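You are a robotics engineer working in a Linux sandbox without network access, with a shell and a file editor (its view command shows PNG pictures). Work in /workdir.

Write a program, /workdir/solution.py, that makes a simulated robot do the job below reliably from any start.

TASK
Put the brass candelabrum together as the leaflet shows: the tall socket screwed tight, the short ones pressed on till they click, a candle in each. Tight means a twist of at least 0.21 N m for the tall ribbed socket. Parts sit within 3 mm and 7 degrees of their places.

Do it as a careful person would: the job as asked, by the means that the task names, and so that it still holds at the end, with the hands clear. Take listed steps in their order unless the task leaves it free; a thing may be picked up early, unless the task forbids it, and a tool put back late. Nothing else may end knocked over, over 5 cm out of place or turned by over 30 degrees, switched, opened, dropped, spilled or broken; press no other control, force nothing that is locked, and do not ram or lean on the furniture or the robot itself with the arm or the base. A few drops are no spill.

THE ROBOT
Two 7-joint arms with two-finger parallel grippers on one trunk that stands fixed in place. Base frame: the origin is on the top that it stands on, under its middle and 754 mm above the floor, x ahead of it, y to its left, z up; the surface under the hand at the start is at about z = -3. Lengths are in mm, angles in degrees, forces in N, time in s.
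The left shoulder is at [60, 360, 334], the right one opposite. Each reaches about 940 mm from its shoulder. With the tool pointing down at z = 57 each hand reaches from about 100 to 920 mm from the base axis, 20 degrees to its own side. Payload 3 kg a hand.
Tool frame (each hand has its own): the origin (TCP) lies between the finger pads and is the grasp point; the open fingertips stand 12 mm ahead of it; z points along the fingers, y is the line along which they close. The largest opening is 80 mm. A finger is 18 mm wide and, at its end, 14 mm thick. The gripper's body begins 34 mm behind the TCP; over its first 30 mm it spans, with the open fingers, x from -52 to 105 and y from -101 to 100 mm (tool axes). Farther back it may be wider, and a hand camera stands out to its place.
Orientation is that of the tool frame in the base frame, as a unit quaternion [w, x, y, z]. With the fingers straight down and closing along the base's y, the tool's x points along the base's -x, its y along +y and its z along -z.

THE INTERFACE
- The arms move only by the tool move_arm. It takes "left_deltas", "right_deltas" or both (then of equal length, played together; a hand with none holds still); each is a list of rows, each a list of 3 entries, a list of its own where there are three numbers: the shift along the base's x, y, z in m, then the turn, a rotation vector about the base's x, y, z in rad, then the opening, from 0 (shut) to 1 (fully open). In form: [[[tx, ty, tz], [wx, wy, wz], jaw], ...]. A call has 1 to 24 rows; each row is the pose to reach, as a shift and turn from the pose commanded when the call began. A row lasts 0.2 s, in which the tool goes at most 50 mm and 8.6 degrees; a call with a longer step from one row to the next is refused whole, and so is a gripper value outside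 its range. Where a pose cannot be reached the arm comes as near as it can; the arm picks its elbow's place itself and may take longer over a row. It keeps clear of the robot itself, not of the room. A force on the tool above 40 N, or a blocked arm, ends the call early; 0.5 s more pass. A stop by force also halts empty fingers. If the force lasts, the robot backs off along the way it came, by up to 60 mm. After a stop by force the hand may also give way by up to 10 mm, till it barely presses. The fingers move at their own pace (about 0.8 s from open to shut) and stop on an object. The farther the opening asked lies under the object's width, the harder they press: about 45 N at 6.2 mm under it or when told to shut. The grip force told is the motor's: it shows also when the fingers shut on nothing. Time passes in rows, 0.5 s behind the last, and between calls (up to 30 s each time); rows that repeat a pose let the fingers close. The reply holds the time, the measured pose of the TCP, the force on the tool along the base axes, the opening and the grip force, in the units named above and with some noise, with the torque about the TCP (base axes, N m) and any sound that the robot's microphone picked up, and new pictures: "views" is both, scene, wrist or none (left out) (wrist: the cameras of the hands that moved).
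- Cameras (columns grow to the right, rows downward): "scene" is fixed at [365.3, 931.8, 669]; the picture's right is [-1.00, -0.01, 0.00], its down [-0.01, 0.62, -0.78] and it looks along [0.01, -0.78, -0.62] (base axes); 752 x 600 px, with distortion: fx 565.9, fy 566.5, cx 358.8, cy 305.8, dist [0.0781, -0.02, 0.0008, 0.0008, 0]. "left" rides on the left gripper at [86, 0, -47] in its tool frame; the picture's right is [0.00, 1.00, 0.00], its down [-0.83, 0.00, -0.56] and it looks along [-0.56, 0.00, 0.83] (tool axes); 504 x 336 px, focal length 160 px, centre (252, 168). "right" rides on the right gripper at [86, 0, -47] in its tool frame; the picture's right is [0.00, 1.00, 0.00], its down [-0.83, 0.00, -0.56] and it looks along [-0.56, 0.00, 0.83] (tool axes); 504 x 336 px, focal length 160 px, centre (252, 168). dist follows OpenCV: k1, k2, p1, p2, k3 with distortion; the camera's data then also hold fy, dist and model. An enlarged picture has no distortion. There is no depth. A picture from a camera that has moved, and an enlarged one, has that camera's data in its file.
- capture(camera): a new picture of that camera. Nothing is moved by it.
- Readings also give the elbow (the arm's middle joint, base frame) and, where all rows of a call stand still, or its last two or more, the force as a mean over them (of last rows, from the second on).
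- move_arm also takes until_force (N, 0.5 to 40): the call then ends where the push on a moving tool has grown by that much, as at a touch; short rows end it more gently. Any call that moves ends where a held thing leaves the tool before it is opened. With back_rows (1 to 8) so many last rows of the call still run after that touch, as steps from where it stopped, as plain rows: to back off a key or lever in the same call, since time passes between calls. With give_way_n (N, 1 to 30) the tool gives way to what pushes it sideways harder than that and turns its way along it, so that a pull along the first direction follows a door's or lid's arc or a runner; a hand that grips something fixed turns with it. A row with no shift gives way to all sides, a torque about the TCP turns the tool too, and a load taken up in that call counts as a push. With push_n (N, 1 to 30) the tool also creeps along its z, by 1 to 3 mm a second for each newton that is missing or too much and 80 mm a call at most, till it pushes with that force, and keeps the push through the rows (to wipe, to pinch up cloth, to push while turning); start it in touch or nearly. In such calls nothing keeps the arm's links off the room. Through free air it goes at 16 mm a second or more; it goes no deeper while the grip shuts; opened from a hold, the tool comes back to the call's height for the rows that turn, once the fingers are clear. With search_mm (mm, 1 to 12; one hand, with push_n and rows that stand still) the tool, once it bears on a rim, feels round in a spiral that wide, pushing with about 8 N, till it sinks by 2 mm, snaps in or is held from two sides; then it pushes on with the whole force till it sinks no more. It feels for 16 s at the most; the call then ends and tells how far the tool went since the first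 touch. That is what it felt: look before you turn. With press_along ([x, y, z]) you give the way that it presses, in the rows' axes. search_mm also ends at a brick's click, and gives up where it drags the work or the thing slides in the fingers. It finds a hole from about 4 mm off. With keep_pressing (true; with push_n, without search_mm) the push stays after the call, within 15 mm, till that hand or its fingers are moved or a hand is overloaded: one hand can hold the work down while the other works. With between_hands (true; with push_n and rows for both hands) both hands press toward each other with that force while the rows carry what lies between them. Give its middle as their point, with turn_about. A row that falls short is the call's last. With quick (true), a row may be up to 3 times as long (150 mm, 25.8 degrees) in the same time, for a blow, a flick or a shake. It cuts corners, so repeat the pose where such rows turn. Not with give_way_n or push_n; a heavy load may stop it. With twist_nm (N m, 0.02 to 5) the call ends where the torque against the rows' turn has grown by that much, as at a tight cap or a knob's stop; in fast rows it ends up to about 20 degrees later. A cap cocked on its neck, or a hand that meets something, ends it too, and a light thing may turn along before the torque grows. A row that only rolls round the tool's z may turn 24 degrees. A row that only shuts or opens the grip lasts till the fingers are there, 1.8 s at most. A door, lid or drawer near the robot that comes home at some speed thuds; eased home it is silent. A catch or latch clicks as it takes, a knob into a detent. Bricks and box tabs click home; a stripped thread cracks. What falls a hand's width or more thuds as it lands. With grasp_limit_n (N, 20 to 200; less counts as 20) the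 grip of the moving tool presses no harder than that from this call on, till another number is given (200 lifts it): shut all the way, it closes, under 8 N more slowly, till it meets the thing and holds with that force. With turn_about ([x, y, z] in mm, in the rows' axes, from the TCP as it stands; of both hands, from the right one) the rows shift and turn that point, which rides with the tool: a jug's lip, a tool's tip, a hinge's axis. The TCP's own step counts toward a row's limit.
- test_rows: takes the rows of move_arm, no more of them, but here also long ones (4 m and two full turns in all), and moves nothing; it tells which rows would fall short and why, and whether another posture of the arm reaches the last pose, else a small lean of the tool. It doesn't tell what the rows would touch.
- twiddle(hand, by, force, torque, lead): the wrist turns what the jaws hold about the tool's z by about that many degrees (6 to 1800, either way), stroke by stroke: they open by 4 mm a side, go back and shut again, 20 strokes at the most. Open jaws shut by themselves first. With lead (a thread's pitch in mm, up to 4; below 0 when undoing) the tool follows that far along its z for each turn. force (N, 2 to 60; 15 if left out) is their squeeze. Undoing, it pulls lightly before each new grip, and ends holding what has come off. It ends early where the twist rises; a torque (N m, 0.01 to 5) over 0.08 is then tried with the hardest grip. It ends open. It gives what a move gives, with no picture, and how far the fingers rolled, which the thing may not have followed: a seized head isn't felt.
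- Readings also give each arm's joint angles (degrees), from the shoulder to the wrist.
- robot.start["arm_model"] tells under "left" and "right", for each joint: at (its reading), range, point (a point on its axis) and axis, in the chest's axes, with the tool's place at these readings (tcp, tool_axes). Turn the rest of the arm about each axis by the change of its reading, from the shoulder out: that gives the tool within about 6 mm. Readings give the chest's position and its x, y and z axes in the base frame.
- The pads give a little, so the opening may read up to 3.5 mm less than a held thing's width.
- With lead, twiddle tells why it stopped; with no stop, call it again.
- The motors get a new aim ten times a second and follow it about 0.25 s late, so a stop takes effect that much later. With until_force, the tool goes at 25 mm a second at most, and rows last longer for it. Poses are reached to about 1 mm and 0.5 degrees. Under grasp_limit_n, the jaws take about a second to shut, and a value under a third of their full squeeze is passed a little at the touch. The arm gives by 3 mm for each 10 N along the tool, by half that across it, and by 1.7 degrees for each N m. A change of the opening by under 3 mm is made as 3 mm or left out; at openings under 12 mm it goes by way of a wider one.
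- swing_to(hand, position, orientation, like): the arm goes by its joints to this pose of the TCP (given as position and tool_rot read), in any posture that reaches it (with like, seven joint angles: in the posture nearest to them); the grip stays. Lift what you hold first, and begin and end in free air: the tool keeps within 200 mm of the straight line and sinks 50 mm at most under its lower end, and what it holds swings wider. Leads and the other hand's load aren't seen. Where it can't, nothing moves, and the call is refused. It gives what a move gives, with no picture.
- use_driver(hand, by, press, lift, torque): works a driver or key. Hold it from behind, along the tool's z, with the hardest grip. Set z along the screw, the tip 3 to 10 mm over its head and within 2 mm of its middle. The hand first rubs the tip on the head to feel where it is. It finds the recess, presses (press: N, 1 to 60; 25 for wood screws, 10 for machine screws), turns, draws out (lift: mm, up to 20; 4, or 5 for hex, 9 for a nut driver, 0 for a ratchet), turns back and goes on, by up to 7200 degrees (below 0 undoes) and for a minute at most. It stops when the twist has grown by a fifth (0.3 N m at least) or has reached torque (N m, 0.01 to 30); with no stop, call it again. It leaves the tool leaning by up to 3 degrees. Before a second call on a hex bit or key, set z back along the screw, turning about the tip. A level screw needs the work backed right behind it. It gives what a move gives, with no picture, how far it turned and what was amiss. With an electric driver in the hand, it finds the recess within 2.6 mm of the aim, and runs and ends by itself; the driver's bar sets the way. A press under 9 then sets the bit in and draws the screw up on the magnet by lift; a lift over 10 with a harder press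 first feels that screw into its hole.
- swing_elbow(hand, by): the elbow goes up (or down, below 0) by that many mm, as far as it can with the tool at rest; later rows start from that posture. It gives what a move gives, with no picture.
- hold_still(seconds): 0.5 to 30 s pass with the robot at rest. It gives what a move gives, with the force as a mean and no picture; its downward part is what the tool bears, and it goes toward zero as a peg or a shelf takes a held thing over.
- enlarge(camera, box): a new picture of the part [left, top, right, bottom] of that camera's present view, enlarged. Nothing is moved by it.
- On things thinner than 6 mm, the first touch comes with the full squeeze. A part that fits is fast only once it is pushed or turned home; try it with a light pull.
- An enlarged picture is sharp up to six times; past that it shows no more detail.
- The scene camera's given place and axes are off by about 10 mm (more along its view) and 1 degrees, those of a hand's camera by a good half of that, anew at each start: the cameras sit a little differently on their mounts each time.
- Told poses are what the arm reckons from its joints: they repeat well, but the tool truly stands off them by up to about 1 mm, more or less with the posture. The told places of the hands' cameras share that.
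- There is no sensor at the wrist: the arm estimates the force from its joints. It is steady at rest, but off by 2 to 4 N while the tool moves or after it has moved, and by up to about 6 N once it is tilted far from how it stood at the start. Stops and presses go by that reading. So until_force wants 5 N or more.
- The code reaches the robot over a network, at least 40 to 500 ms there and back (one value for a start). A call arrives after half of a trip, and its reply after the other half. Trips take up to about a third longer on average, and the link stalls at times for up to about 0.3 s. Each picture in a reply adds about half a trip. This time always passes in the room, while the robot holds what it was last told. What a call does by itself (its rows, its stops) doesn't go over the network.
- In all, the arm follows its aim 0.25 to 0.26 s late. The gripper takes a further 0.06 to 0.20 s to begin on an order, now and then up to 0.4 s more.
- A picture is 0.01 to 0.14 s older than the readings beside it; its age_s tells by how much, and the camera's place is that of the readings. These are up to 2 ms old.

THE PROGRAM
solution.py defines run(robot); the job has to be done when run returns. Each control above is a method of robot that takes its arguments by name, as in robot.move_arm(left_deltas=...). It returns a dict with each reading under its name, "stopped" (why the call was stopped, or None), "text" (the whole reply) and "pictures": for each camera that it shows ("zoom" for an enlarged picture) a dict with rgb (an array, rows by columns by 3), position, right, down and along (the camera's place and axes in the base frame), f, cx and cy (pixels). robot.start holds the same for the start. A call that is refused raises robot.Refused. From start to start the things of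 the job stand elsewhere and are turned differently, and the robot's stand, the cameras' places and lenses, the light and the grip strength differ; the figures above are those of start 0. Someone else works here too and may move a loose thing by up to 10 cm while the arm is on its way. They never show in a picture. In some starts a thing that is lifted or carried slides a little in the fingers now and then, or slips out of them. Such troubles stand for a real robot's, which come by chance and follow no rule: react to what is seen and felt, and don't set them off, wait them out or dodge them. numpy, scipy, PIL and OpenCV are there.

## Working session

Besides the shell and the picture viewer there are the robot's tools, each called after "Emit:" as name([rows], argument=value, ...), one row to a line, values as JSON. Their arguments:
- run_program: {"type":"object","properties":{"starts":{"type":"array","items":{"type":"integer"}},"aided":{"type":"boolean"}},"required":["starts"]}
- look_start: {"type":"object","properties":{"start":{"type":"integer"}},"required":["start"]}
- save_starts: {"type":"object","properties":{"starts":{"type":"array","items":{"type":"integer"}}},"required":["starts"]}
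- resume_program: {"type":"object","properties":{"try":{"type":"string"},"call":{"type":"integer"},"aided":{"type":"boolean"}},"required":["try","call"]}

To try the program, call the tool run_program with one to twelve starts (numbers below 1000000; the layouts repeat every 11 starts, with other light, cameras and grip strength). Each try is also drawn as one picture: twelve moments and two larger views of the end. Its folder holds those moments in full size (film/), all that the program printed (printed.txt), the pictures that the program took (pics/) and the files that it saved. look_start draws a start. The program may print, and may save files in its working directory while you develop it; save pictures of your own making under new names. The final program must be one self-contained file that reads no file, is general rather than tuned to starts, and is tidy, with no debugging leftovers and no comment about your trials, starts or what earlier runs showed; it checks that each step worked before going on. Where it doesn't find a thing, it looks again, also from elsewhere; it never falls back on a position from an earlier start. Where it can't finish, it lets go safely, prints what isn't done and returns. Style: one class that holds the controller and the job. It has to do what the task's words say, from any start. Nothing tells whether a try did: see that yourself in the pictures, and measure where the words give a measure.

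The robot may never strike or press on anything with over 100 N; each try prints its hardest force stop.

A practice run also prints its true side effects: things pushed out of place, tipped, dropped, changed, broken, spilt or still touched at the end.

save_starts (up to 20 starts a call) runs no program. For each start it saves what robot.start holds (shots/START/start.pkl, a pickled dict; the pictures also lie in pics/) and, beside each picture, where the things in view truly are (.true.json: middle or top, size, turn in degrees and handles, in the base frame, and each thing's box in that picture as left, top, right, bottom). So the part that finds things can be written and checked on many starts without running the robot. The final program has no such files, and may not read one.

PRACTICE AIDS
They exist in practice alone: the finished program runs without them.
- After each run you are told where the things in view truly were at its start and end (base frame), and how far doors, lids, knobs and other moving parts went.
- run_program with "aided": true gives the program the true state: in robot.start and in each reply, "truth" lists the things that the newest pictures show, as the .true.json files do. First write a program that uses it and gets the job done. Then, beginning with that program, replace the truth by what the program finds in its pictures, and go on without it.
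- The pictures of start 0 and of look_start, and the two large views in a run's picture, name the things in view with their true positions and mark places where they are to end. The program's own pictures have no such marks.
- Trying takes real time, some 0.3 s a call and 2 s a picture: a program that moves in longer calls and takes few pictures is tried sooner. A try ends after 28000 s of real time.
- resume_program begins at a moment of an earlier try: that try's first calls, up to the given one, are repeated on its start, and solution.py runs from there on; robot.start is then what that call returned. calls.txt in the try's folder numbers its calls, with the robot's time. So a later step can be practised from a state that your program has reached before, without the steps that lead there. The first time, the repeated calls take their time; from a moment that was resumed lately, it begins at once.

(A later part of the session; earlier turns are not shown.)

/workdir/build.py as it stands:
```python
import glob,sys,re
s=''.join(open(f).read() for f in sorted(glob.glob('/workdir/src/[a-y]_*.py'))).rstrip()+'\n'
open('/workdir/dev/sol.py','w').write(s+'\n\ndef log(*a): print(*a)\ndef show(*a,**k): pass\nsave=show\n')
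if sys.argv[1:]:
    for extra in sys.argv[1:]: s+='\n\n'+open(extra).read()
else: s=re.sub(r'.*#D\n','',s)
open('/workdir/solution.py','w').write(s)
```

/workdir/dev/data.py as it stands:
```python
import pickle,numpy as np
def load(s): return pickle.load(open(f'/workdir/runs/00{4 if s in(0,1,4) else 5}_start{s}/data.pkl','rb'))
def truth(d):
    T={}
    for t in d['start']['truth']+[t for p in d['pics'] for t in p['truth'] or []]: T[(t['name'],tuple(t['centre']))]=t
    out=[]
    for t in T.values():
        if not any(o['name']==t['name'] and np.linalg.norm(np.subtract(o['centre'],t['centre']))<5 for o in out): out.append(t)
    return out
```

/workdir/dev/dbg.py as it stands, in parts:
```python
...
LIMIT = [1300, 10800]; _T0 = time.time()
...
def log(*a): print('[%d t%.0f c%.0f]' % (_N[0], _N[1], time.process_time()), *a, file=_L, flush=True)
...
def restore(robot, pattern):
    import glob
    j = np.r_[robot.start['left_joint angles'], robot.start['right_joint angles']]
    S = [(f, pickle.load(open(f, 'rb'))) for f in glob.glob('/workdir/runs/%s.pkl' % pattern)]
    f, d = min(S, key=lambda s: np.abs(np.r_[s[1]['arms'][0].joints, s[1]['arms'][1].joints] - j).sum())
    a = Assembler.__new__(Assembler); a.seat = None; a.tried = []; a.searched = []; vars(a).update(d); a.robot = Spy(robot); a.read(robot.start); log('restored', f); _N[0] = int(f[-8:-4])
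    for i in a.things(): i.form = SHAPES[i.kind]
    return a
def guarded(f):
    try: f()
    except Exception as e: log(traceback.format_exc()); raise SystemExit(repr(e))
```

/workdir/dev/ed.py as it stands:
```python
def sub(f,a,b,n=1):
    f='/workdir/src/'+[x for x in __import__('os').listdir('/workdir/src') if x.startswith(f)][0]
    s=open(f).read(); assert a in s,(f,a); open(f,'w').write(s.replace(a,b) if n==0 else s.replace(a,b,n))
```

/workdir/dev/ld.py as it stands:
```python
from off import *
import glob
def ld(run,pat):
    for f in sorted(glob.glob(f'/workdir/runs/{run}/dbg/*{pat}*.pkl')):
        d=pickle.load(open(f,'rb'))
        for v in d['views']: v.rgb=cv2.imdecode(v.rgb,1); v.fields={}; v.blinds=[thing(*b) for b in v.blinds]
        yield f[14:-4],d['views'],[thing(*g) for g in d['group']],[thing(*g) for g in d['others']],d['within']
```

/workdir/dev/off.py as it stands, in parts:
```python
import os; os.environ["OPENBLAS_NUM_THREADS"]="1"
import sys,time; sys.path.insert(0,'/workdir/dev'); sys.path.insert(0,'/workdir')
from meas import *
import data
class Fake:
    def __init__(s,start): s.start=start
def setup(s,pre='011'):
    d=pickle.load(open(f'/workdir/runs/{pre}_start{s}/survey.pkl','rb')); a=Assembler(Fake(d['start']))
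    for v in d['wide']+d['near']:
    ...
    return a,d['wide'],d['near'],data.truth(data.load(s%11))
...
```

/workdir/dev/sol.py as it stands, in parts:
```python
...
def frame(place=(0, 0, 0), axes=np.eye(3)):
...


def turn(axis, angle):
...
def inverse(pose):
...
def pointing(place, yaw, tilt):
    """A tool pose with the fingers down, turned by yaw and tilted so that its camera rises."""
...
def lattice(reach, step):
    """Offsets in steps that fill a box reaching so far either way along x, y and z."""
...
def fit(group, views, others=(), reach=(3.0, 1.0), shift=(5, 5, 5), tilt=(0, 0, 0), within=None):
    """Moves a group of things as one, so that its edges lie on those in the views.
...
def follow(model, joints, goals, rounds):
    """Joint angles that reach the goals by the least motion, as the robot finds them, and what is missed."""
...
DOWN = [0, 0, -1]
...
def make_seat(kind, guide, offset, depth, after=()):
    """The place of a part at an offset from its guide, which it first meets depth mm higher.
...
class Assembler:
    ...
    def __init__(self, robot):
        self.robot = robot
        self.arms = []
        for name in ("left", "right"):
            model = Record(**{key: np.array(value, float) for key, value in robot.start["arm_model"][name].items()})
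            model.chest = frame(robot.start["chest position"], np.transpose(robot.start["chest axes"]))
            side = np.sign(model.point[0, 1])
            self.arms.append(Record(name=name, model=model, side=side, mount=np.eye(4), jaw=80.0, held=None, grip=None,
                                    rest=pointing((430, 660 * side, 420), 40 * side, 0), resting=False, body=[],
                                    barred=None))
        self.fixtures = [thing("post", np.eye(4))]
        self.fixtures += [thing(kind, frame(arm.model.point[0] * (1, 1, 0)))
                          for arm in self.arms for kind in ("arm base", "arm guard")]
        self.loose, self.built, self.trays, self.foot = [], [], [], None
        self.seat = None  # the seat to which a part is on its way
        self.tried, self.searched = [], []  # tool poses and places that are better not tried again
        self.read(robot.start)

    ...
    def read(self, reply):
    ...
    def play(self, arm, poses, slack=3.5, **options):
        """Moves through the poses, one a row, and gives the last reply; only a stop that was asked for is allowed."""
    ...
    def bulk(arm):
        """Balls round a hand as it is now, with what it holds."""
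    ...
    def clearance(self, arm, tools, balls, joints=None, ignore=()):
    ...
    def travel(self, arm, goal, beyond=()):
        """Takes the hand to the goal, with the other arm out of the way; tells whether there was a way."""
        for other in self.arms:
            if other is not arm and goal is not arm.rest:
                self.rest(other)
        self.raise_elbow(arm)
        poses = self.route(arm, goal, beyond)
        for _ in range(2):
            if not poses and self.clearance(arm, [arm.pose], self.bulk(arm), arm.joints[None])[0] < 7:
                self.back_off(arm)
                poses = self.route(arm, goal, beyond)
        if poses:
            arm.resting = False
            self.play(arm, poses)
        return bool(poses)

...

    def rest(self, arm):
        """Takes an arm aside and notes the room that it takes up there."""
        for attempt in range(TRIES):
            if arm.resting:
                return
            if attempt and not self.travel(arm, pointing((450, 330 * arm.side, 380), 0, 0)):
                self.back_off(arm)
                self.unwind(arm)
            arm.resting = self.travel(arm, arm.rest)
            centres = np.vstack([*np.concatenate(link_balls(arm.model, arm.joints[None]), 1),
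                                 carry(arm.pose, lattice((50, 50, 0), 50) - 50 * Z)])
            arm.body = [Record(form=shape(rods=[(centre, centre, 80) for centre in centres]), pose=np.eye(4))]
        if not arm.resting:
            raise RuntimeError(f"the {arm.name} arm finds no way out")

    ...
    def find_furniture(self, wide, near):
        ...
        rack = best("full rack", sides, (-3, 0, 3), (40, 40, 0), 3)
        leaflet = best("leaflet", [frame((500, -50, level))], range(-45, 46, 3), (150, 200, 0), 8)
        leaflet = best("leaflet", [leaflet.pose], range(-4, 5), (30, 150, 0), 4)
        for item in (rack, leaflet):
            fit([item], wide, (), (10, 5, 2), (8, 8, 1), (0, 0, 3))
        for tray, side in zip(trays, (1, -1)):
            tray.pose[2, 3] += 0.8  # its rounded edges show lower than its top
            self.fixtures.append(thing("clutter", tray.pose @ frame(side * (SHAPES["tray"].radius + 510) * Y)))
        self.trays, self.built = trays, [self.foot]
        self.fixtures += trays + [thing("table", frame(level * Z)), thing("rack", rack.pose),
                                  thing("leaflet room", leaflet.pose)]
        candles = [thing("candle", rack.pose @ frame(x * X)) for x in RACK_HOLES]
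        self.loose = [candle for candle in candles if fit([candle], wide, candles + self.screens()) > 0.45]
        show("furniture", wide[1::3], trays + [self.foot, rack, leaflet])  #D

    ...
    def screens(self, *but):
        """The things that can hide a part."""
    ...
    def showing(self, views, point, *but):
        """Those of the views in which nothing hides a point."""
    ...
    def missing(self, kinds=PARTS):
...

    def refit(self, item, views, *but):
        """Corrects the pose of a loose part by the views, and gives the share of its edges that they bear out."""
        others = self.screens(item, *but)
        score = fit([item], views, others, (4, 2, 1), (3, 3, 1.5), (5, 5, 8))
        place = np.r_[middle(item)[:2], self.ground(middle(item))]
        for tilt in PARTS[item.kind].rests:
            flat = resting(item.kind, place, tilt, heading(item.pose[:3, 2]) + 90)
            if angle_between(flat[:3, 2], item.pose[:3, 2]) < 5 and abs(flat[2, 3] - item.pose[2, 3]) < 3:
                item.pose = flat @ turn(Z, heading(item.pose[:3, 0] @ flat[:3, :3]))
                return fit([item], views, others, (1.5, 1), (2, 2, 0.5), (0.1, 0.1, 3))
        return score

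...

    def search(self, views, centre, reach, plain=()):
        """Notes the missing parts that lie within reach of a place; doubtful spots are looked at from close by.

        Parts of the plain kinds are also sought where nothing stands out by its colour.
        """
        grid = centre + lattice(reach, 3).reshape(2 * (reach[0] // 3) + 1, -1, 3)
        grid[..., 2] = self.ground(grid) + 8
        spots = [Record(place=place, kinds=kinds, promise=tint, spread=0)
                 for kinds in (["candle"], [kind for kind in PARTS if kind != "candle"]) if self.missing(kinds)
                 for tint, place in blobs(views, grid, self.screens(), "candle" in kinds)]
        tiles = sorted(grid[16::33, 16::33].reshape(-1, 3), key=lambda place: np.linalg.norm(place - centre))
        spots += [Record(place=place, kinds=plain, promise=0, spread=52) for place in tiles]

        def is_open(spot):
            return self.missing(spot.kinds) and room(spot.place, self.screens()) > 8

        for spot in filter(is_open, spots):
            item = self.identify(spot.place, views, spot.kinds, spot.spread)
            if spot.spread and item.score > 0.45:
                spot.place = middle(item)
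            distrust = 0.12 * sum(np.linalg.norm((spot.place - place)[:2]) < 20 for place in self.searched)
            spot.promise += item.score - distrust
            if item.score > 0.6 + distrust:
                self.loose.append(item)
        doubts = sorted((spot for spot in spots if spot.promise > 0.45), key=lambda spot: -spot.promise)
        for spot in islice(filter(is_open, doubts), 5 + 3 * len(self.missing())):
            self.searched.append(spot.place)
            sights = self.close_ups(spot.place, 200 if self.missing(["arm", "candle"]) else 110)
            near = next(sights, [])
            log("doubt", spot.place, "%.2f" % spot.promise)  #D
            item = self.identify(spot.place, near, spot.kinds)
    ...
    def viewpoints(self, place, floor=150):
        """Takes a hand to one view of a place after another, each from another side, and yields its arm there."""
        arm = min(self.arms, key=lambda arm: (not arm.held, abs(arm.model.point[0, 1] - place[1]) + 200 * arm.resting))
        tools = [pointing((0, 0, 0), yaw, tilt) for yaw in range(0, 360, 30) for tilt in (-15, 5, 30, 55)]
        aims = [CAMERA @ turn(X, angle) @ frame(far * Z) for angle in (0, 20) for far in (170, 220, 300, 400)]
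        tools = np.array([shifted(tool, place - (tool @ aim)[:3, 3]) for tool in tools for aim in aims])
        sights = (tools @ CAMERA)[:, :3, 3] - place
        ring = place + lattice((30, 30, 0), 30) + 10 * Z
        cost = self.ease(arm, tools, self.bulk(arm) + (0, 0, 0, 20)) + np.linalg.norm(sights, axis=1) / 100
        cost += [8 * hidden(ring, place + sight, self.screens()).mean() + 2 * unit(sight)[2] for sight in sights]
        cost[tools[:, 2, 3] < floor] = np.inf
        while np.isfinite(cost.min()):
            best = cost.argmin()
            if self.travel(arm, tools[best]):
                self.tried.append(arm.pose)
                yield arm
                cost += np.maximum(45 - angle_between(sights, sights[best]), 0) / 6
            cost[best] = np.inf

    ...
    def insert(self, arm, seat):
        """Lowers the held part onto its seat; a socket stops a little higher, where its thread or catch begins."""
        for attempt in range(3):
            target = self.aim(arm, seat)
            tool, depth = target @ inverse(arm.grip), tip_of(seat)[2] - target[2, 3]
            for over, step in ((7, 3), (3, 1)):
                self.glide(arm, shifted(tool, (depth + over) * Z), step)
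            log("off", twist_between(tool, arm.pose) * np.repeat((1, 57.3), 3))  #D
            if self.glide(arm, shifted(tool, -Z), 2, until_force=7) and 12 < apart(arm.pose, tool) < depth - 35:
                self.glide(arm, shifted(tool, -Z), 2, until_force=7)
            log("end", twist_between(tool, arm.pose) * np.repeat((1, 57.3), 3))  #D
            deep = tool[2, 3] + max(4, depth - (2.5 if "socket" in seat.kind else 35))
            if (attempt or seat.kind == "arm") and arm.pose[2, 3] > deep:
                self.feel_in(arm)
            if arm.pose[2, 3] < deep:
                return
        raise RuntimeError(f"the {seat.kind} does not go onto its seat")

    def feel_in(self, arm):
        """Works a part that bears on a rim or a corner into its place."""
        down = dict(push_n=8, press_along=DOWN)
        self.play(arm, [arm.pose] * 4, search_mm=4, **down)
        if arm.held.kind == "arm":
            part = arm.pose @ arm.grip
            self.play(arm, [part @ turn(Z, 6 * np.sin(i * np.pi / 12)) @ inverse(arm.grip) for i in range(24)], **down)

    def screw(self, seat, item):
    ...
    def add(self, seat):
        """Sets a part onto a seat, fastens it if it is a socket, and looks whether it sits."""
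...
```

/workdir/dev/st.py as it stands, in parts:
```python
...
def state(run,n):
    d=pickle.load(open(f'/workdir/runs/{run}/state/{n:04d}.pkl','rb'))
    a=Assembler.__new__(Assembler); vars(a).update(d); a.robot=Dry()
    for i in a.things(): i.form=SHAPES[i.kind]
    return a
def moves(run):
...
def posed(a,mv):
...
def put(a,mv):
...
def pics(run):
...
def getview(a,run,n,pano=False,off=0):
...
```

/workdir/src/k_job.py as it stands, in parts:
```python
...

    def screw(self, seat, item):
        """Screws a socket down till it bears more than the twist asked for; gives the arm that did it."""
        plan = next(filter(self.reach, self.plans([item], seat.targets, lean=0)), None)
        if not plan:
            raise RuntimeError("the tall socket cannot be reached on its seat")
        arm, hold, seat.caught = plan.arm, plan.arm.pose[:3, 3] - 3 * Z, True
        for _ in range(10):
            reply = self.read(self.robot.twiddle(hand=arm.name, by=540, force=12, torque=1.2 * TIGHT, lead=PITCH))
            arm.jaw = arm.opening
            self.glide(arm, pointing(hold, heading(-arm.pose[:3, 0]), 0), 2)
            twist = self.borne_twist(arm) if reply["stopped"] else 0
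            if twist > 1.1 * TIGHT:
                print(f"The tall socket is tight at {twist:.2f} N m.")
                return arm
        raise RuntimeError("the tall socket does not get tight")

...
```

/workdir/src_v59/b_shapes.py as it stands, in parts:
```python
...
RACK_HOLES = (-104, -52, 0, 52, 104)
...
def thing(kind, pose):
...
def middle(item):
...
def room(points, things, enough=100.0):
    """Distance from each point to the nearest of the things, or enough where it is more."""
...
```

View /workdir/runs/059_start64/film.png

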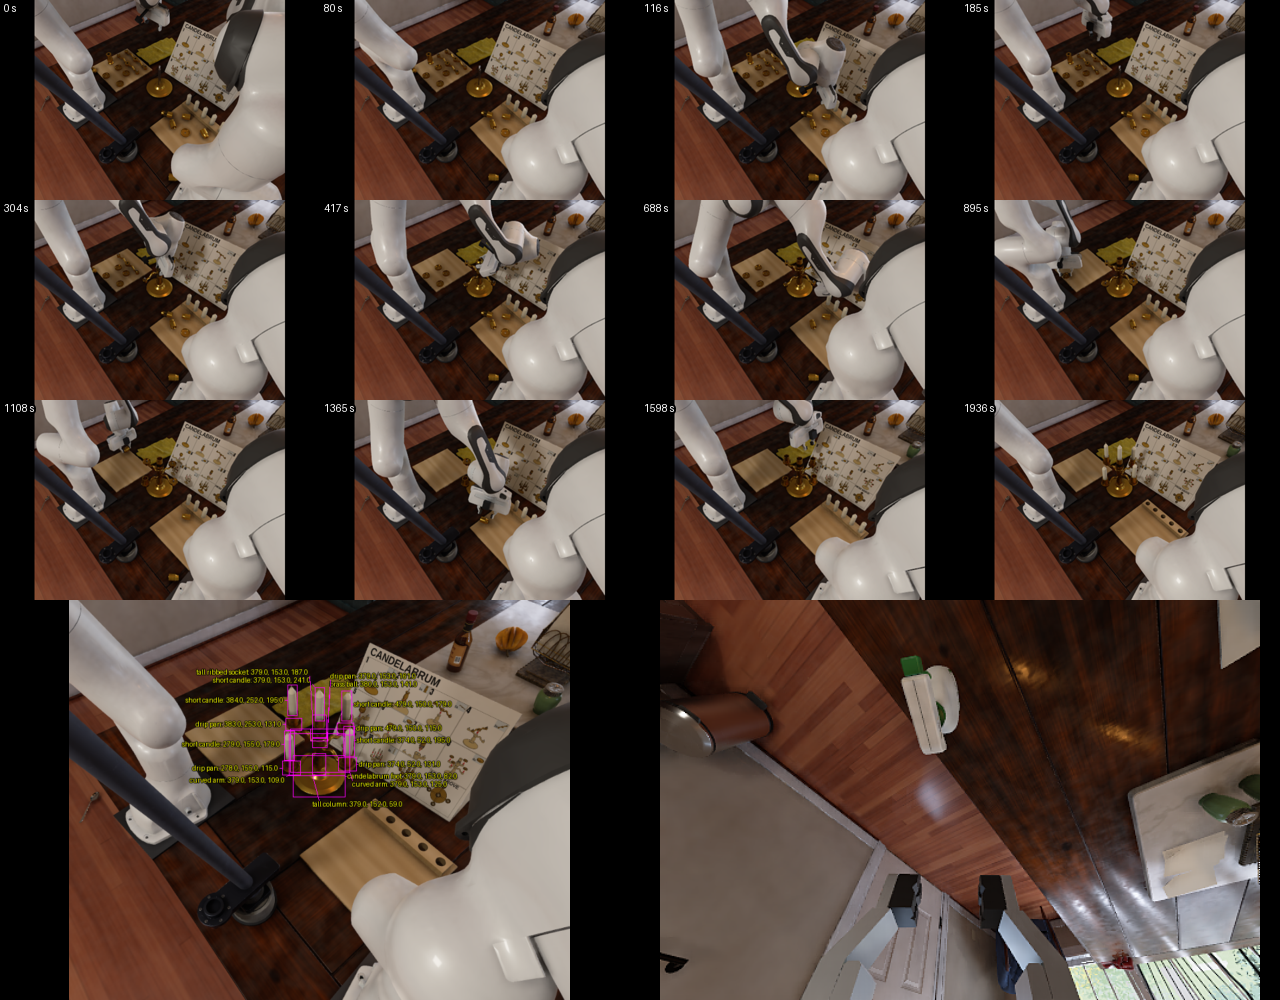

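```bash
cd /workdir/dev && python3 - <<'E'
from ed import sub
sub('k_','self.feel_in(arm)\n','self.feel_in(arm, deep)\n')
sub('k_','''    def feel_in(self, arm):
        """Works a part that bears on a rim or a corner into its place."""
        down = dict(push_n=8, press_along=DOWN)
        self.play(arm, [arm.pose] * 4, search_mm=4, **down)
        if arm.held.kind == "arm":
            part = arm.pose @ arm.grip
            self.play(arm, [part @ turn(Z, 6 * np.sin(i * np.pi / 12)) @ inverse(arm.grip) for i in range(24)], **down)
''','''    def feel_in(self, arm, deep):
        """Works a part that bears on a rim or a corner into its place, till the hand is below the height deep."""
        down = dict(push_n=8, press_along=DOWN)
        self.play(arm, [arm.pose] * 4, search_mm=4, **down)
        part = arm.pose @ arm.grip
        for side in (1, -1) if arm.held.kind == "arm" else ():
            for yaw in range(7):
                if arm.pose[2, 3] < deep or yaw and abs(arm.torque[2]) > 0.4:
                    break
                part[2, 3] = (arm.pose @ arm.grip)[2, 3]
                self.play(arm, [part @ turn(Z, side * yaw) @ inverse(arm.grip)] * 4, **down)
''')
sub('h_','''        self.trays, self.built = trays, [self.foot]
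        self.fixtures += trays + [thing("table", frame(level * Z)), thing("rack", rack.pose),
                                  thing("leaflet room", leaflet.pose)]
        candles = [thing("candle", rack.pose @ frame(x * X)) for x in RACK_HOLES]
        self.loose = [candle for candle in candles if fit([candle], wide, candles + self.screens()) > 0.45]
''','''        self.trays, self.rack, self.built = trays, thing("rack", rack.pose), [self.foot]
        self.fixtures += trays + [thing("table", frame(level * Z)), self.rack, thing("leaflet room", leaflet.pose)]
''')
sub('f_','self.loose, self.built, self.trays, self.foot = [], [], [], None','self.loose, self.built, self.trays, self.rack, self.foot = [], [], [], None, None')
sub('i_','''    def refit(self''','''    def distrust(self, place):
        """How much more clearly a part has to show at a place that was searched in vain."""
        return 0.12 * sum(np.linalg.norm((place - other)[:2]) < 20 for other in self.searched)

    def refit(self''')
sub('i_','''            distrust = 0.12 * sum(np.linalg.norm((spot.place - place)[:2]) < 20 for place in self.searched)
            spot.promise += item.score - distrust
            if item.score > 0.6 + distrust:''','''            spot.promise += item.score - self.distrust(spot.place)
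            if item.score > 0.6 + self.distrust(spot.place):''')
sub('i_','''    def search(self, views''','''    def check_rack(self, views):
        """Notes the missing candles that stand in the rack."""
        candles = [thing("candle", self.rack.pose @ frame(x * X)) for x in RACK_HOLES]
        candles = [candle for candle in candles if room(middle(candle), self.screens()) > 0]
        for candle in candles:
            seen = self.missing(["candle"]) and len(self.showing(views, middle(candle))) > 1
            if seen and fit([candle], views, candles + self.screens()) > 0.45 + self.distrust(middle(candle)):
                self.loose.append(candle)
            if seen:  #D
                log("rack", middle(candle), candle in self.loose, "%.2f" % fit([thing("candle", candle.pose)], views, [c for c in candles + self.screens() if c is not candle]))  #D

    def search(self, views''')
sub('i_','''        grid = centre + lattice(reach, 3)''','''        self.check_rack(views)
        grid = centre + lattice(reach, 3)''')
sub('i_','cost[tools[:, 2, 3] < floor] = np.inf','cost[(tools[:, 2, 3] < floor) | (tools[:, 0, 3] < 30)] = np.inf')
sub('f_','barred=None))','barred=None, trail=[]))')
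sub('f_','''            arm.resting = False
            self.play(arm, poses)''','''            arm.resting, arm.trail = False, [] if arm.resting else arm.trail + [arm.pose]
            self.play(arm, poses)''')
sub('f_','''            if attempt and not self.travel(arm, pointing((450, 330 * arm.side, 380), 0, 0)):
''','''            if attempt and not self.retreat(arm):
''')
sub('f_','''    def rest(self, arm):''','''    def retreat(self, arm):
        """Takes the hand into the open, or else as far back along its trail as it can; tells whether it moved."""
        stops = [pointing((450, 330 * arm.side, 380), 0, 0)] + arm.trail
        for index in np.flatnonzero(self.clearance(arm, stops, self.bulk(arm)) > 5):
            if self.travel(arm, stops[index]):
                arm.trail = stops[1:index]
                return True
        return False

    def rest(self, arm):''')
E
sed -i "s/    for i in a.things(): i.form = SHAPES\[i.kind\]/    for i in a.things(): i.form = SHAPES[i.kind]\n    a.rack = next(i for i in a.fixtures if i.kind == 'rack')\n    for arm in a.arms: vars(arm).setdefault('trail', [])/" dbg.py
sed -i "s/    for i in a.things(): i.form=SHAPES\[i.kind\]/    for i in a.things(): i.form=SHAPES[i.kind]\n    a.rack = next(i for i in a.fixtures if i.kind == 'rack')\n    for arm in a.arms: vars(arm).setdefault('trail', [])/" st.py
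cd .. && python3 build.py && grep -n -A8 '^def thing' src/b_shapes.py; python3 dev/lg.py 059_start59 1571 1640 m | grep -v identify | cut -c1-140; python3 dev/lg.py 059_start59 1193 1260 m | grep -v identify | cut -c1-140 | head -60
```

```text
138:def thing(kind, pose):
139-    return Record(key=object(), kind=kind, form=SHAPES[kind], pose=pose)
140-
141-
142-def middle(item):
143-    return carry(item.pose, item.form.middle)
144-
145-
146-def room(points, things, enough=100.0):
1571 .r 3 [240.4 107.4 267.2] F [-0.6 -1.5 -0.1] o 29.2 0.0 [ 42 -3 27 132 3 52 22] 
1571 check candle 0.90 [-0.74 -0.19 0.59 -0.17 0.09 -0. ]
1571 ===== candle
1573 .r 13 [345.3 -234.6 200.4] F [-0.6 -0.8 0.5] o 29.2 0.0 [ 20 8 6 133 -4 94 -2] 
1581 .r 14 [189.4 -507.1 295.3] F [-0.8 -0.9 -1.5] o 29.2 0.0 [-23 -49 -28 160 -9 94 25] 
1588  . swing_e r 0 {by: 200} [190.4 -507.7 295.2] F [-0.7 -1.4 -1.2] o 29.2 0.0 [-35 -45 -17 160 -4 92 17] {right SHORT: row 1}
1589  . swing_e r 0 {by: 200} [190.5 -507.8 295.3] F [-1.0 -0.9 -1.1] o 29.2 0.0 [-45 -44 -7 160 0 92 11] {right SHORT: row 1}
1591 .r 24 [273.8 -484.2 298.5] F [-1.0 0.2 0.7] o 29.2 0.0 [ 8 -52 -36 159 -20 86 -121] 
1592 .r 5 [290.0 -473.6 232.4] F [0.0 -0.9 1.2] o 29.2 0.1 [ 17 -50 -47 164 -31 74 -149] 
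1599  . swing_e r 0 {by: 200} [289.8 -473.7 232.5] F [-0.7 -0.1 0.8] o 29.2 0.1 [ -22 -37 -5 166 -2 66 -175] {right SHORT: row 1}
1601 .r 11 [323.1 -176.1 239.8] F [-1.0 -1.8 1.1] o 29.2 0.0 [ 15 -25 20 155 10 64 -184] 
1603 .r 3 [339.1 -203.8 239.7] F [-0.2 -0.9 1.3] o 29.2 0.1 [ 13 -25 17 156 7 64 -187] 
1606 .r 6 [307.1 -148.3 240.5] F [0.0 -1.9 0.5] o 29.2 0.0 [ 17 -25 23 155 12 64 -180] 
1608 .r 3 [323.8 -176.7 239.7] F [-0.9 -0.7 1.3] o 29.2 0.1 [ 14 -25 20 155 9 64 -184] 
1608 doubt [ 143. -280. 2.53] 0.74
1610 .r 24 [236.2 -266.9 188.1] F [1.1 0.5 -0.1] o 29.2 0.0 [-18 -18 37 160 18 84 -33] 
1611 .r 5 [214.7 -279.9 185.4] F [0.2 1.0 -0.5] o 29.2 0.1 [-23 -16 39 161 18 88 0] 
1613 .r 3 [215.0 -247.9 185.4] F [0.3 2.1 -0.3] o 29.2 0.0 [-20 -14 41 159 22 88 3] 
1616 .r 6 [214.7 -312.3 185.5] F [-0.6 0.9 0.2] o 29.2 0.2 [-27 -17 38 162 14 88 -4] 
1618 .r 3 [214.5 -279.9 185.2] F [-0.4 1.0 -0.9] o 29.2 0.1 [-24 -16 40 161 18 88 0] 
1618 doubt [ 98. -280. 2.53] 0.66
1620 .r 24 [133.5 -198.3 364.0] F [-0.4 -1.2 -0.1] o 29.2 0.0 [ 47 -53 18 154 4 106 -134] 
1621 .r 15 [47.3 -192.8 327.9] F [-0.6 -1.6 0.0] o 29.2 0.1 [ 103 -67 -2 167 -6 95 -197] 
1623 .r 3 [75.8 -177.5 328.0] F [-1.1 -0.6 1.1] o 29.2 0.0 [ 106 -65 -10 165 -14 94 -196] 
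1626 .r 6 [19.4 -208.8 328.2] F [0.9 -2.3 -0.4] o 29.2 0.1 [ 114 -70 -4 168 -6 97 -186] 
1628 .r 3 [47.1 -192.8 327.4] F [0.9 -1.2 -0.2] o 29.2 0.0 [ 112 -68 -9 167 -11 96 -190] 
1630 .r 21 [-100.7 -168.2 207.7] F [-0.8 -3.6 -0.2] o 29.2 0.2 [ 79 -41 60 159 22 76 -38] 
1632 .r 3 [-116.6 -196.6 207.6] F [-0.5 -2.6 1.1] o 29.2 0.1 [ 85 -44 60 160 25 79 -36] 
1635 .r 6 [-84.8 -140.0 208.4] F [-0.6 -0.8 0.4] o 29.2 0.1 [ 74 -38 59 158 17 73 -40] 
1637 .r 3 [-100.2 -169.2 207.4] F [0.0 -3.0 0.5] o 29.2 0.1 [ 80 -41 60 160 22 76 -38] 
1637 doubt [ 14. -235. 2.53] 0.60
1638  . swing_e r 0 {by: 200} [-100.6 -168.3 207.7] F [-0.6 -1.7 1.2] o 29.2 0.0 [119 -24 17 160 -2 72 -16] {right SHORT: row 1}
1640 .r 6 [-121.9 -236.8 208.6] F [-1.9 -1.7 -0.1] o 29.2 0.2 [116 -9 19 152 14 91 6] 
1193 refit [ 0.61 -0.54 -0.42 0.03 -0.04 -0. ]
1194 .l 1 [434.1 -164.6 127.6] F [0.0 1.1 0.2] o 28.9 0.1 [ 73 33 -20 105 16 44 -16] 
1195 .l 11 {until_force: 8} [433.7 -164.3 87.3] F [0.3 0.2 -0.4] o 28.9 0.0 [ 72 37 -18 105 17 40 -17] 
1196 .l 3 [433.7 -164.3 87.3] F [0.4 0.2 -0.4] o 20.7 28.0 [ 72 37 -18 105 17 40 -17] 
1197 .l 6 [433.6 -164.2 127.2] F [1.0 -0.6 -2.0] o 0.0 22.3 [ 74 33 -20 106 16 44 -16] {row 6 (left hand): the held thing left the tool}
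1197 TROUBLE the candle slipped out of the hand
1197 ===== trouble
1198 .l 3 [433.8 -164.1 147.1] F [0.4 -0.2 -2.5] o 0.0 22.6 [ 74 31 -21 106 15 46 -15] 
1200 .l 11 [215.7 -30.9 288.0] F [0.2 -0.9 -0.6] o 0.0 22.5 [ 72 12 -16 113 24 107 20] 
1202 .l 3 [232.5 -2.7 287.8] F [-0.7 -2.7 1.0] o 0.0 21.8 [ 70 10 -18 116 22 107 18] 
1205 .l 6 [199.5 -58.6 287.8] F [0.5 -0.6 0.7] o 0.0 22.3 [ 76 15 -18 110 27 107 22] 
1207 .l 3 [216.2 -31.1 287.9] F [-0.5 -2.7 2.1] o 0.0 22.2 [ 75 12 -19 113 25 107 20] 
1207 check candle 0.30 [ 2.41 -1.98 0.16 -1.22 0.05 -0.01]
1209 .l 8 [126.6 36.1 317.0] F [1.6 -1.2 -1.3] o 0.0 21.5 [ 83 -36 -5 154 -1 66 20] 
1211 .l 3 [154.5 52.4 317.2] F [-2.5 -1.8 -1.3] o 0.0 22.0 [ 80 -38 -8 155 -4 67 16] 
1214 .l 6 [98.6 19.9 317.0] F [1.4 1.5 -0.7] o 0.0 21.8 [ 85 -34 -3 152 0 66 23] 
1216 .l 3 [126.5 37.0 316.7] F [-1.6 -0.6 -0.6] o 0.0 22.0 [ 83 -36 -5 154 -1 66 20] 
1216 check candle 0.25 [-0.58 2.15 19.97 0.79 0.5 0. ]
1218 .l 14 [274.2 91.1 248.8] F [0.1 -0.7 0.4] o 0.0 22.5 [ 63 -13 -34 150 40 77 39] 
1220 .l 3 [257.6 117.9 248.6] F [1.4 -0.8 -0.7] o 0.0 21.3 [ 62 -19 -36 155 36 76 40] 
1223 .l 6 [289.8 63.2 249.3] F [-0.9 0.6 -1.1] o 0.0 21.9 [ 66 -8 -35 144 43 78 38] 
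1225 .l 3 [274.3 91.3 248.5] F [1.4 0.2 -0.6] o 0.0 21.7 [ 64 -13 -35 150 40 77 39] 
1225 check candle 0.26 [-1.32 0.35 -0.85 0.09 -0.08 0. ]
1227 .l 20 [430.4 661.0 419.7] F [0.1 -1.5 -1.1] o 0.0 21.3 [ 23 -27 -53 121 -22 77 19] 
1229 .r 19 [473.0 -141.8 167.7] F [-0.5 -1.8 -0.2] o 0.0 20.2 [ 19 4 9 140 -1 41 -1] 
1237 .r 24 [445.3 -156.7 172.7] F [0.1 -1.6 -0.5] o 0.0 20.7 [ 12 3 16 138 -2 53 -174] 
1238 .r 1 [444.2 -158.4 173.3] F [-0.6 -2.5 -1.1] o 0.0 20.3 [ 12 3 16 138 -2 54 -181] 
1246 .r 17 [433.9 -297.0 176.6] F [-1.2 -1.0 0.2] o 0.0 20.1 [ 1 -12 6 159 30 34 -108] 
1254 .r 18 [429.6 -660.0 420.5] F [-1.0 -1.4 -1.1] o 0.0 20.3 [-35 -15 -4 122 0 73 1] 
1255  . swing_e l 0 {by: 200} [430.4 660.0 419.6] F [0.0 -0.8 -1.1] o 0.0 22.1 [ 3 -19 -37 122 -12 74 11] {left SHORT: row 1}
1257 .l 24 [444.0 349.4 369.0] F [-0.6 0.6 -0.4] o 0.0 21.8 [ 45 -40 -38 143 -23 71 -112] 
1258 .l 5 [419.9 300.5 350.0] F [1.7 1.0 -0.7] o 0.0 21.5 [ 54 -44 -38 147 -27 72 -137] 
```

```bash
cd /workdir/dev && cat > u4.py <<'E'
from st import *
run='059_start59'
P=sorted(pics(run))
def panos(a,b):
    return [n for n in P if a<n<b and n-1 not in P and all(n+k in P for k in range(6))]
for st_,lo,hi in ((1197,1225,1254),(1197,1254,1320),(1571,1571,1600)):
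    a=state(run,st_); ns=panos(lo,hi); print(st_,ns)
    views=[getview(a,run,n,True) for n in ns]
    a.missing=lambda k: True
    a.check_rack(views)
# trail
a=state(run,1571); M=moves(run); arm=a.arms[1]
tr=[posed(a,M[k])[1] for k in (1571,1573,1581,1592,1608,1618,1628,1637,1647,1656,1665,1675,1684,1686)]
def play(arm,poses,*x,**k):
    j=arm.joints[None]
    for p in poses: j=follow(arm.model,j,p,4)[0]
    arm.joints=j[0]; arm.pose=poses[-1].copy(); print('go',arm.pose[:3,3],arm.joints.round()); return {'stopped':None}
a.play=play; a.raise_elbow=lambda arm:None; a.unwind=lambda arm:None
put(a,M[1694]); arm.trail=tr
a.rest(arm)
E
python3 u4.py; cat t6.py
```

```text
1197 [1230, 1239, 1247]
rack [ 434.23 -164.69   55.69] True 0.78
1197 [1259, 1268, 1276, 1288, 1296, 1304]
rack [ 434.78 -166.03   52.95] True 0.60
1571 [1574, 1582, 1593]
rack [ 432.89 -168.2    57.78] True 0.91
rack [ 433.04 -216.47   53.89] False 0.22
rack [ 432.96 -268.7    52.62] False 0.24
rack [ 432.33 -320.36   54.84] False 0.22
rack [ 433.8  -372.19   56.43] False 0.17
go [-100.2 -169.2  207.4] [129. -23.   7. 160.  -6.  72. -12.]
go [  47.1 -192.8  327.4] [ 145.  -80.  -33.  164.  -27.  108. -162.]
go [ 430. -660.  420.] [ 32. -34. -58. 121. -29.  80.  24.]
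from off import *
sol.log=lambda*a:0
for s in map(int,sys.argv[1:]):
    a,W,N,T=setup(s); t=time.time(); a.find_furniture(W,N); a.close_ups=lambda *k: iter(()); a.search(W,*WORK_AREA)
    P=[(x,min(a.loose,key=lambda i:np.linalg.norm(middle(i)-x['centre']))) for x in T if 'foot' not in x['name']]
    err=[np.linalg.norm(middle(i)-x['centre']) for x,i in P]
    print(s,'%.0fs'%(time.time()-t),'missing',a.missing(),'maxerr %.1f'%max(err),'scores',np.sort([i.score for i in a.loose if i.kind!='candle'])[:4],[(i.kind[:5],round(angle_between(i.pose[:3,2],Z)),x['tilt']) for x,i in P if abs(angle_between(i.pose[:3,2],Z)-x['tilt'])>1.5])
    for v in W: v.fields={}
```

```bash
cd /workdir/dev && cat off.py | head -30; ls ../runs | grep -E '^00' | head -30
```

```text
import os; os.environ["OPENBLAS_NUM_THREADS"]="1"
import sys,time; sys.path.insert(0,'/workdir/dev'); sys.path.insert(0,'/workdir')
from meas import *
import data
class Fake:
    def __init__(s,start): s.start=start
def setup(s,pre='011'):
    d=pickle.load(open(f'/workdir/runs/{pre}_start{s}/survey.pkl','rb')); a=Assembler(Fake(d['start']))
    for v in d['wide']+d['near']:
        v.arm=a.arms[v.hand=='right']; v.fields={}; v.blinds=[thing(*b) for b in v.blinds]; v.pose=v.told
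    return a,d['wide'],d['near'],data.truth(data.load(s%11))
def furnished(s):
    a,W,T=pickle.load(open(f'/workdir/v/F{s}.pkl','rb'))
    a.tried=[];a.searched=[];a.seat=None; return a,W,T
002_start6
003_start6
004_start0
004_start1
004_start4
005_start10
005_start2
005_start3
005_start5
005_start6
005_start7
005_start8
005_start9
006_start8
007_start8
008_start8
009_start8
```

```bash
cd /workdir/dev && S=$(ls ../runs | grep '^011_' | sed 's/011_start//' | tr '\n' ' '); echo $S; set -- $S; (timeout 560 python3 t6.py $1 $2 $3 $4 $5 $6 > /tmp/o1 2>&1 &) ; shift 6; timeout 560 python3 t6.py $@ > /tmp/o2 2>&1; sleep 45; cat /tmp/o1 /tmp/o2 | cut -c1-170
```

```text
0 1 10 2 3 4 5 6 7 8 9
0 36s missing [] maxerr 1.2 scores [0.61 0.61 0.62 0.63] []
1 49s missing ['pan', 'tall socket'] maxerr 86.9 scores [0.62 0.64 0.65 0.66] [('candl', 0, 90)]
10 51s missing ['column', 'pan'] maxerr 112.1 scores [0.62 0.63 0.63 0.64] [('ball', 0, 93)]
2 53s missing ['ball', 'pan'] maxerr 124.5 scores [0.61 0.63 0.67 0.67] [('colum', 0, 90)]
3 47s missing ['pan'] maxerr 84.3 scores [0.61 0.61 0.64 0.66] [('ball', 180, 0)]
4 32s missing [] maxerr 1.7 scores [0.63 0.64 0.66 0.66] []
5 49s missing [] maxerr 1.3 scores [0.61 0.61 0.63 0.67] []
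6 47s missing ['pan', 'short socket'] maxerr 68.3 scores [0.62 0.63 0.64 0.65] []
7 46s missing ['pan'] maxerr 72.5 scores [0.64 0.64 0.64 0.65] [('ball', 170, 11)]
8 46s missing ['pan'] maxerr 84.3 scores [0.61 0.68 0.7  0.7 ] [('ball', 180, 0), ('pan', 18, 24)]
9 41s missing ['pan'] maxerr 78.9 scores [0.61 0.62 0.62 0.62] []
```

```bash
cd /workdir && ls runs/059_start57/state | head -4; cat > dev/t_x.py <<'E'
def run(robot):
    LIMIT[:] = time.process_time() + 150, time.time() - _T0 + 900
    a = restore(robot, '059_start57/state/01[0-3]*')
    def go():
        for z, yaw in ((100, -6), (116, 90 + 6)):
            seat = make_seat('arm', a.foot, frame(z * Z) @ turn(Z, yaw), 175 - z)
            a.add(seat)
    guarded(go)
E
python3 build.py dev/dbg.py dev/t_x.py
```

```text
0084.pkl
0123.pkl
0159.pkl
0194.pkl
```

Emit:
resume_program(try="059_start57", call=123, aided=true)

```text
start 57: the program ran to its end; ended at 315 s after 70 calls; force stops 0; side effects: none; picture: runs/060_start57/film.png
truly, at the start (base frame, mm): candelabrum foot middle [226.0, -7.0, 78.0], turned 156.0 degrees; tall column middle [311.0, 376.0, 36.0], turned -95.0 degrees; brass ball middle [218.0, 454.0, 8.0], turned 176.0 degrees; curved arm middle [437.0, 265.0, 15.0], turned -95.0 degrees; curved arm middle [375.0, 271.0, 15.0], turned -95.0 degrees; drip pan middle [205.0, 222.0, 5.0], turned -122.0 degrees; short candle middle [392.0, -199.0, 51.0], turned -95.0 degrees; drip pan middle [303.0, 227.0, 5.0], turned -95.0 degrees; short candle middle [388.0, -250.0, 51.0], turned -95.0 degrees; drip pan middle [232.0, 363.0, 5.0], turned 169.0 degrees; short candle middle [384.0, -302.0, 51.0], turned -95.0 degrees; drip pan middle [278.0, 137.0,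 3.0], turned -147.0 degrees; short candle middle [379.0, -354.0, 51.0], turned -95.0 degrees; drip pan middle [192.0, -250.0, 5.0], turned 73.0 degrees; short candle middle [375.0, -406.0, 51.0], turned -95.0 degrees; tall ribbed socket middle [328.0, -213.0, 17.0], turned -173.0 degrees
truly, at the end (base frame, mm): candelabrum foot middle [226.0, -7.0, 78.0], turned 156.0 degrees; tall column middle [225.0, -7.0, 56.0], turned 2.0 degrees; brass ball middle [218.0, 454.0, 8.0], turned 176.0 degrees; curved arm middle [226.0, -7.0, 105.0], turned -23.0 degrees; curved arm middle [226.0, -7.0, 121.0], turned -114.0 degrees; drip pan middle [205.0, 222.0, 5.0], turned -122.0 degrees; short candle middle [392.0, -199.0, 51.0], turned -95.0 degrees; drip pan middle [303.0, 227.0, 5.0], turned -95.0 degrees; short candle middle [388.0, -250.0, 51.0], turned -95.0 degrees; drip pan middle [232.0, 363.0, 5.0], turned 169.0 degrees; drip pan middle [278.0, 137.0, 3.0], turned -147.0 degrees; drip pan middle [192.0, -250.0, 5.0], turned 73.0 degrees; tall ribbed socket middle [328.0, -213.0, 17.0], turned -173.0 degrees; short socket middle [193.0, -313.0, 16.0], turned 15.0 degrees; candle board middle [284.0, -294.0, 7.0], turned -95.0 degrees; brass parts board middle [333.0, 274.0, -4.0], turned -95.0 degrees
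```

```bash
cd /workdir && grep -E "push_n|until_force': 7| end |check|TROUBLE" runs/060_start57/log.txt | sed "s/'push_n': 8, 'press_along': \[0, 0, -1\]//" | cut -c1-210
```

```text
[148 t237 c2]   . move_ar r 22 {'until_force': 7} [225.1, -7.4, 155.6] F [-2.6, 2.3, -3.0] T [-0.36, -0.21, 0.05] o 32.0 37.6 [ 33  -8  34 158   9  29 -67] {'stopped': 'stopped in row 16 (right hand): touch'}
[148 t237 c2] end [-0.49  0.53 15.25  0.05 -0.17 -0.09]
[149 t243 c2]   . move_ar r 4 {'search_mm': 4, } [224.3, -6.4, 131.0] F [1.3, 1.9, -3.2] T [-0.04, 0.16, -0.13] o 31.0 38.1 [ 32  -3  34 158   6  24 -65] {'stopped': 'stopped in row 4 (right hand): it sank and 
[158 t253 c11] check arm 0.61 [-0.2  -0.3  -0.3   0.33 -0.33  6.57]
[183 t299 c13]   . move_ar r 24 {'until_force': 7} [225.7, -7.8, 155.9] F [-0.4, 0.2, -3.1] T [-0.29, 0.19, -0.01] o 32.0 38.1 [ 42  -8  24 158   7  30 -37] {'stopped': 'stopped in row 16 (right hand): touch'}
[183 t299 c13] end [-0.07  0.46 19.62  0.16  0.23 -0.32]
[184 t305 c13]   . move_ar r 4 {'search_mm': 4, } [225.5, -6.6, 131.4] F [2.1, 1.5, -2.4] T [-0.25, 0.24, -0.14] o 31.0 38.2 [ 41  -3  25 158   3  24 -35] {'stopped': 'stopped in row 4 (right hand): it sank and
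[193 t315 c20] check arm 0.67 [-0.23 -0.23 -0.38 -0.26  0.12 -6.46]
```

```bash
cd /workdir/dev && python3 - <<'E'
import re
from ed import sub
sub('k_','self.feel_in(arm, deep)\n','self.play(arm, [arm.pose] * 4, search_mm=4, push_n=8, press_along=DOWN)\n')
p='/workdir/src/k_job.py'; s=open(p).read()
a=s.index('    def feel_in('); b=s.index('    def screw(')
open(p,'w').write(s[:a]+s[b:])
E
cd .. && python3 dev/lg.py 059_start56 1310 1321 m | cut -c1-200; python3 dev/lg.py 059_start63 128 138 m | cut -c1-200; for s in 57 59; do grep -E "check short socket|click|pop" runs/059_start$s/log.txt | sed -E "s/\. move_ar.*(\{'heard.*)/\1/" | cut -c1-120 | head -32; done; python3 build.py dev/dbg.py
```

```text
1311 .l 3 [384.5 121.0 162.6] F [-0.8 -3.6 -2.3] o 0.0 33.7 [ 24 25 11 114 1 96 6] 
1311 check pan 0.85 [ 0.28 0.2 -0.39 0.17 0.13 0. ]
1311 plan short socket left 2.6 [ 80.14 -226.16 40.95] z [-0.73 -0.42 -0.53] x [-0.46 -0.26 0.85] lean 58 to [ 98.75 -237.72 9.95] [-0.95 0.32 0. ]
1313 .l 18 [155.1 -240.0 77.1] F [-2.1 0.5 -2.6] o 0.0 34.0 [ 43 41 29 114 64 44 41] 
1315 .l 6 {until_force: 12} [97.9 -216.2 53.8] F [-0.8 -1.2 -3.4] o 0.0 34.3 [ 44 42 33 120 72 38 33] 
1316 refit [-0.59 -0.37 -0.06 -0. -0. -0.08]
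1317 .l 1 [96.9 -216.8 53.7] F [-0.8 -0.6 -4.1] o 0.0 34.3 [ 44 42 33 120 72 38 33] 
1318 .l 6 {until_force: 8} [79.0 -227.1 40.2] F [-1.6 -0.8 -3.8] o 0.0 33.9 [ 45 45 34 118 73 36 32] 
1319 .l 23 {push_n: 8 press_along: [0 0 -1]} [74.7 -225.2 38.3] F [-2.3 -1.7 7.9] o 0.0 34.3 [ 45 45 34 118 74 36 31] {left SHORT: "row 8 (row 8: the arm would meet the robots body; short by 1.0 mm an
1319 TROUBLE the arm fell short of its goal
1319 ===== trouble
1320 .l 3 [90.0 -215.9 44.6] F [-2.7 -0.6 -3.6] o 0.0 34.2 [ 44 43 33 120 73 37 32] 
129 .l 22 [429.7 659.9 419.5] F [1.6 1.8 0.4] o 39.2 0.0 [ -5 -18 -31 122 -9 74 9] 
129 plan pan right 16.2 [224.4 287.78 22.79] z [ 0.1 0.24 -0.97] x [ 0.38 -0.9 -0.19] lean 15 to [166.65 -30.57 7.18] [0. 0. 1.]
129 plan pan right 16.5 [224.18 289.17 22.06] z [ 0.02 0.42 -0.91] x [ 0.36 -0.85 -0.39] lean 0 to [166.65 -30.57 7.18] [0. 0. 1.]
129 plan pan right 16.6 [226.48 282.97 19.19] z [ 0.04 0.34 -0.94] x [ 0.25 -0.91 -0.32] lean 0 to [166.65 -30.57 7.18] [0. 0. 1.]
129 plan pan right 16.7 [225.25 288.45 21.9 ] z [ 0.05 0.23 -0.97] x [ 0.14 -0.97 -0.22] lean 15 to [166.65 -30.57 7.18] [0. 0. 1.]
129 plan pan right 16.7 [225.54 286.25 20.61] z [ 0.08 0.18 -0.98] x [ 0.24 -0.96 -0.16] lean 15 to [166.65 -30.57 7.18] [0. 0. 1.]
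131 .r 24 [573.5 28.4 343.8] F [0.8 0.5 0.0] o 52.2 0.1 [ 21 12 18 104 -10 57 -15] 
132 .r 16 [268.9 285.9 90.7] F [-0.3 0.8 0.2] o 52.2 0.1 [ 50 40 24 105 -32 29 -10] 
134 .r 6 {until_force: 12} [223.9 282.8 40.0] F [-0.2 0.7 1.1] o 52.2 0.0 [ 56 44 20 106 -36 24 -3] 
135 refit [-0.17 0.32 0.56 -1.58 -1.28 -1.63]
136 .r 1 [223.0 283.1 41.7] F [0.5 1.0 1.1] o 52.2 0.1 [ 58 44 18 105 -37 26 0] 
137 .r 6 {until_force: 8} [224.4 284.8 33.4] F [-0.5 1.1 1.3] o 52.2 0.1 [ 58 45 18 104 -37 26 0] {right SHORT: "row 4 (row 4: the arm would meet the robots body; short by 6.0 mm and 0.0 degrees)"}
137 TROUBLE the arm fell short of its goal
137 ===== trouble
138 .r 3 [222.3 281.5 52.8] F [0.2 0.3 0.7] o 52.2 0.2 [ 57 42 19 106 -36 27 0] 
[720 t1367 c163] check short socket 0.86 [ 0.63  0.01  0.16 -0.05  0.06  0.  ]
[798 t1502 c173] check short socket 0.89 [ 0.93 -0.05  0.03 -0.01  0.11  0.  ]
[872 t1621 c182] check short socket 0.87 [ 0.62  0.04 -0.05 -0.08 -0.   -0.  ]
[996 t1822 c194] check short socket 0.85 [ 0.41 -0.05 -0.1  -0.02  0.05  0.  ]
[1005 t1832 c194] check short socket 0.84 [ 0.26  0.07  1.82  3.02 -2.01 -0.01]
[1014 t1840 c194] check short socket 0.89 [ 0.7  -0.26  1.21  3.08 -2.35  0.  ]
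[1023 t1850 c195] check short socket 0.87 [ 1.04  0.    1.14  3.09 -2.24 -0.02]
[1032 t1859 c195] check short socket 0.82 [ 0.37  0.13 -0.28 -0.26  0.07  0.  ]
[1041 t1870 c196] check short socket 0.84 [ 0.02 -0.16  0.05 -0.11 -0.04 -0.  ]
[1050 t1880 c196] check short socket 0.81 [ 0.38  0.58  0.77 -0.1   0.18 -0.  ]
[1140 t1987 c200] check short socket 0.91 [ 0.91 -0.27 -0.11 -0.22 -0.12 -0.  ]
[1149 t1996 c200] check short socket 0.83 [ 0.41  0.33  1.29 -0.05  0.29  0.  ]
[1158 t2006 c201] check short socket 0.84 [-0.09  0.56  0.06 -0.03  0.08  0.  ]
[1167 t2014 c201] check short socket 0.85 [-0.37  0.4   0.41  0.    0.19  0.  ]
[1176 t2025 c202] check short socket 0.81 [ 0.32  0.39  0.51  0.11  0.08 -0.  ]
[686 t1096 c168] check short socket 0.88 [-0.4   0.14  0.99 -0.17 -0.02 -0.  ]
[748 t1181 c171] check short socket 0.87 [-0.94  0.38 -0.36 -0.02  0.1   0.  ]
[824 t1287 c180] check short socket 0.87 [-0.64 -0.75 -0.69 -0.03  0.26 -0.  ]
[901 t1398 c188] check short socket 0.89 [-0.74 -0.03  0.78  0.05  0.02 -0.  ]
[910 t1405 c189] check short socket 0.90 [-1.1   0.03  2.97  1.13  6.69  0.06]
[919 t1412 c189] check short socket 0.90 [-0.79 -0.52  2.91  1.08  6.58 -0.04]
[928 t1421 c189] check short socket 0.85 [-0.83  0.46  3.2   1.17  6.58  0.02]
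[937 t1429 c190] check short socket 0.87 [-0.47  0.2   0.66 -0.07  0.06 -0.  ]
[946 t1436 c190] check short socket 0.88 [ 0.01  0.52  0.51 -0.02  0.24  0.  ]
[958 t1453 c191] check short socket 0.85 [-0.63  1.31 -0.94  0.16 -0.14 -0.  ]
[1039 t1514 c194] check short socket 0.88 [ 0.27 -0.34  0.76  1.    4.65 -0.  ]
[1048 t1520 c195] check short socket 0.90 [ 0.37 -0.27  0.75  0.99  4.5  -0.01]
[1057 t1527 c195] check short socket 0.88 [-0.77  0.52  0.97  1.01  5.   -0.  ]
[1067 t1540 c195] check short socket 0.86 [-0.85 -0.08  1.07  0.96  4.79  0.01]
[1152 t1611 c199] check short socket 0.90 [ 0.9  -0.15 -0.3   0.34  1.19  0.  ]
[1161 t1618 c199] check short socket 0.90 [ 0.46 -0.02 -0.35  0.31  1.15 -0.03]
[1170 t1625 c200] check short socket 0.84 [ 0.43  0.71 -0.38  0.1  -0.01 -0.  ]
[1179 t1632 c200] check short socket 0.86 [ 1.66  0.08  0.09  0.09 -0.09  0.  ]
[1188 t1640 c201] check short socket 0.86 [-1.4  -0.22 -0.34 -0.02  0.16 -0.  ]
[1408 t1886 c251] check short socket 0.86 [-0.02  0.4  -0.08  0.35  1.26  0.  ]
[1417 t1892 c251] check short socket 0.87 [-0.28  1.13 -0.46  0.09  0.02 -0.  ]
[1426 t1900 c252] check short socket 0.87 [ 0.24 -1.16 -0.29  0.01  0.02 -0.  ]
[1435 t1909 c252] check short socket 0.87 [-1.52  0.31 -0.15 -0.04  0.03  0.  ]
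```

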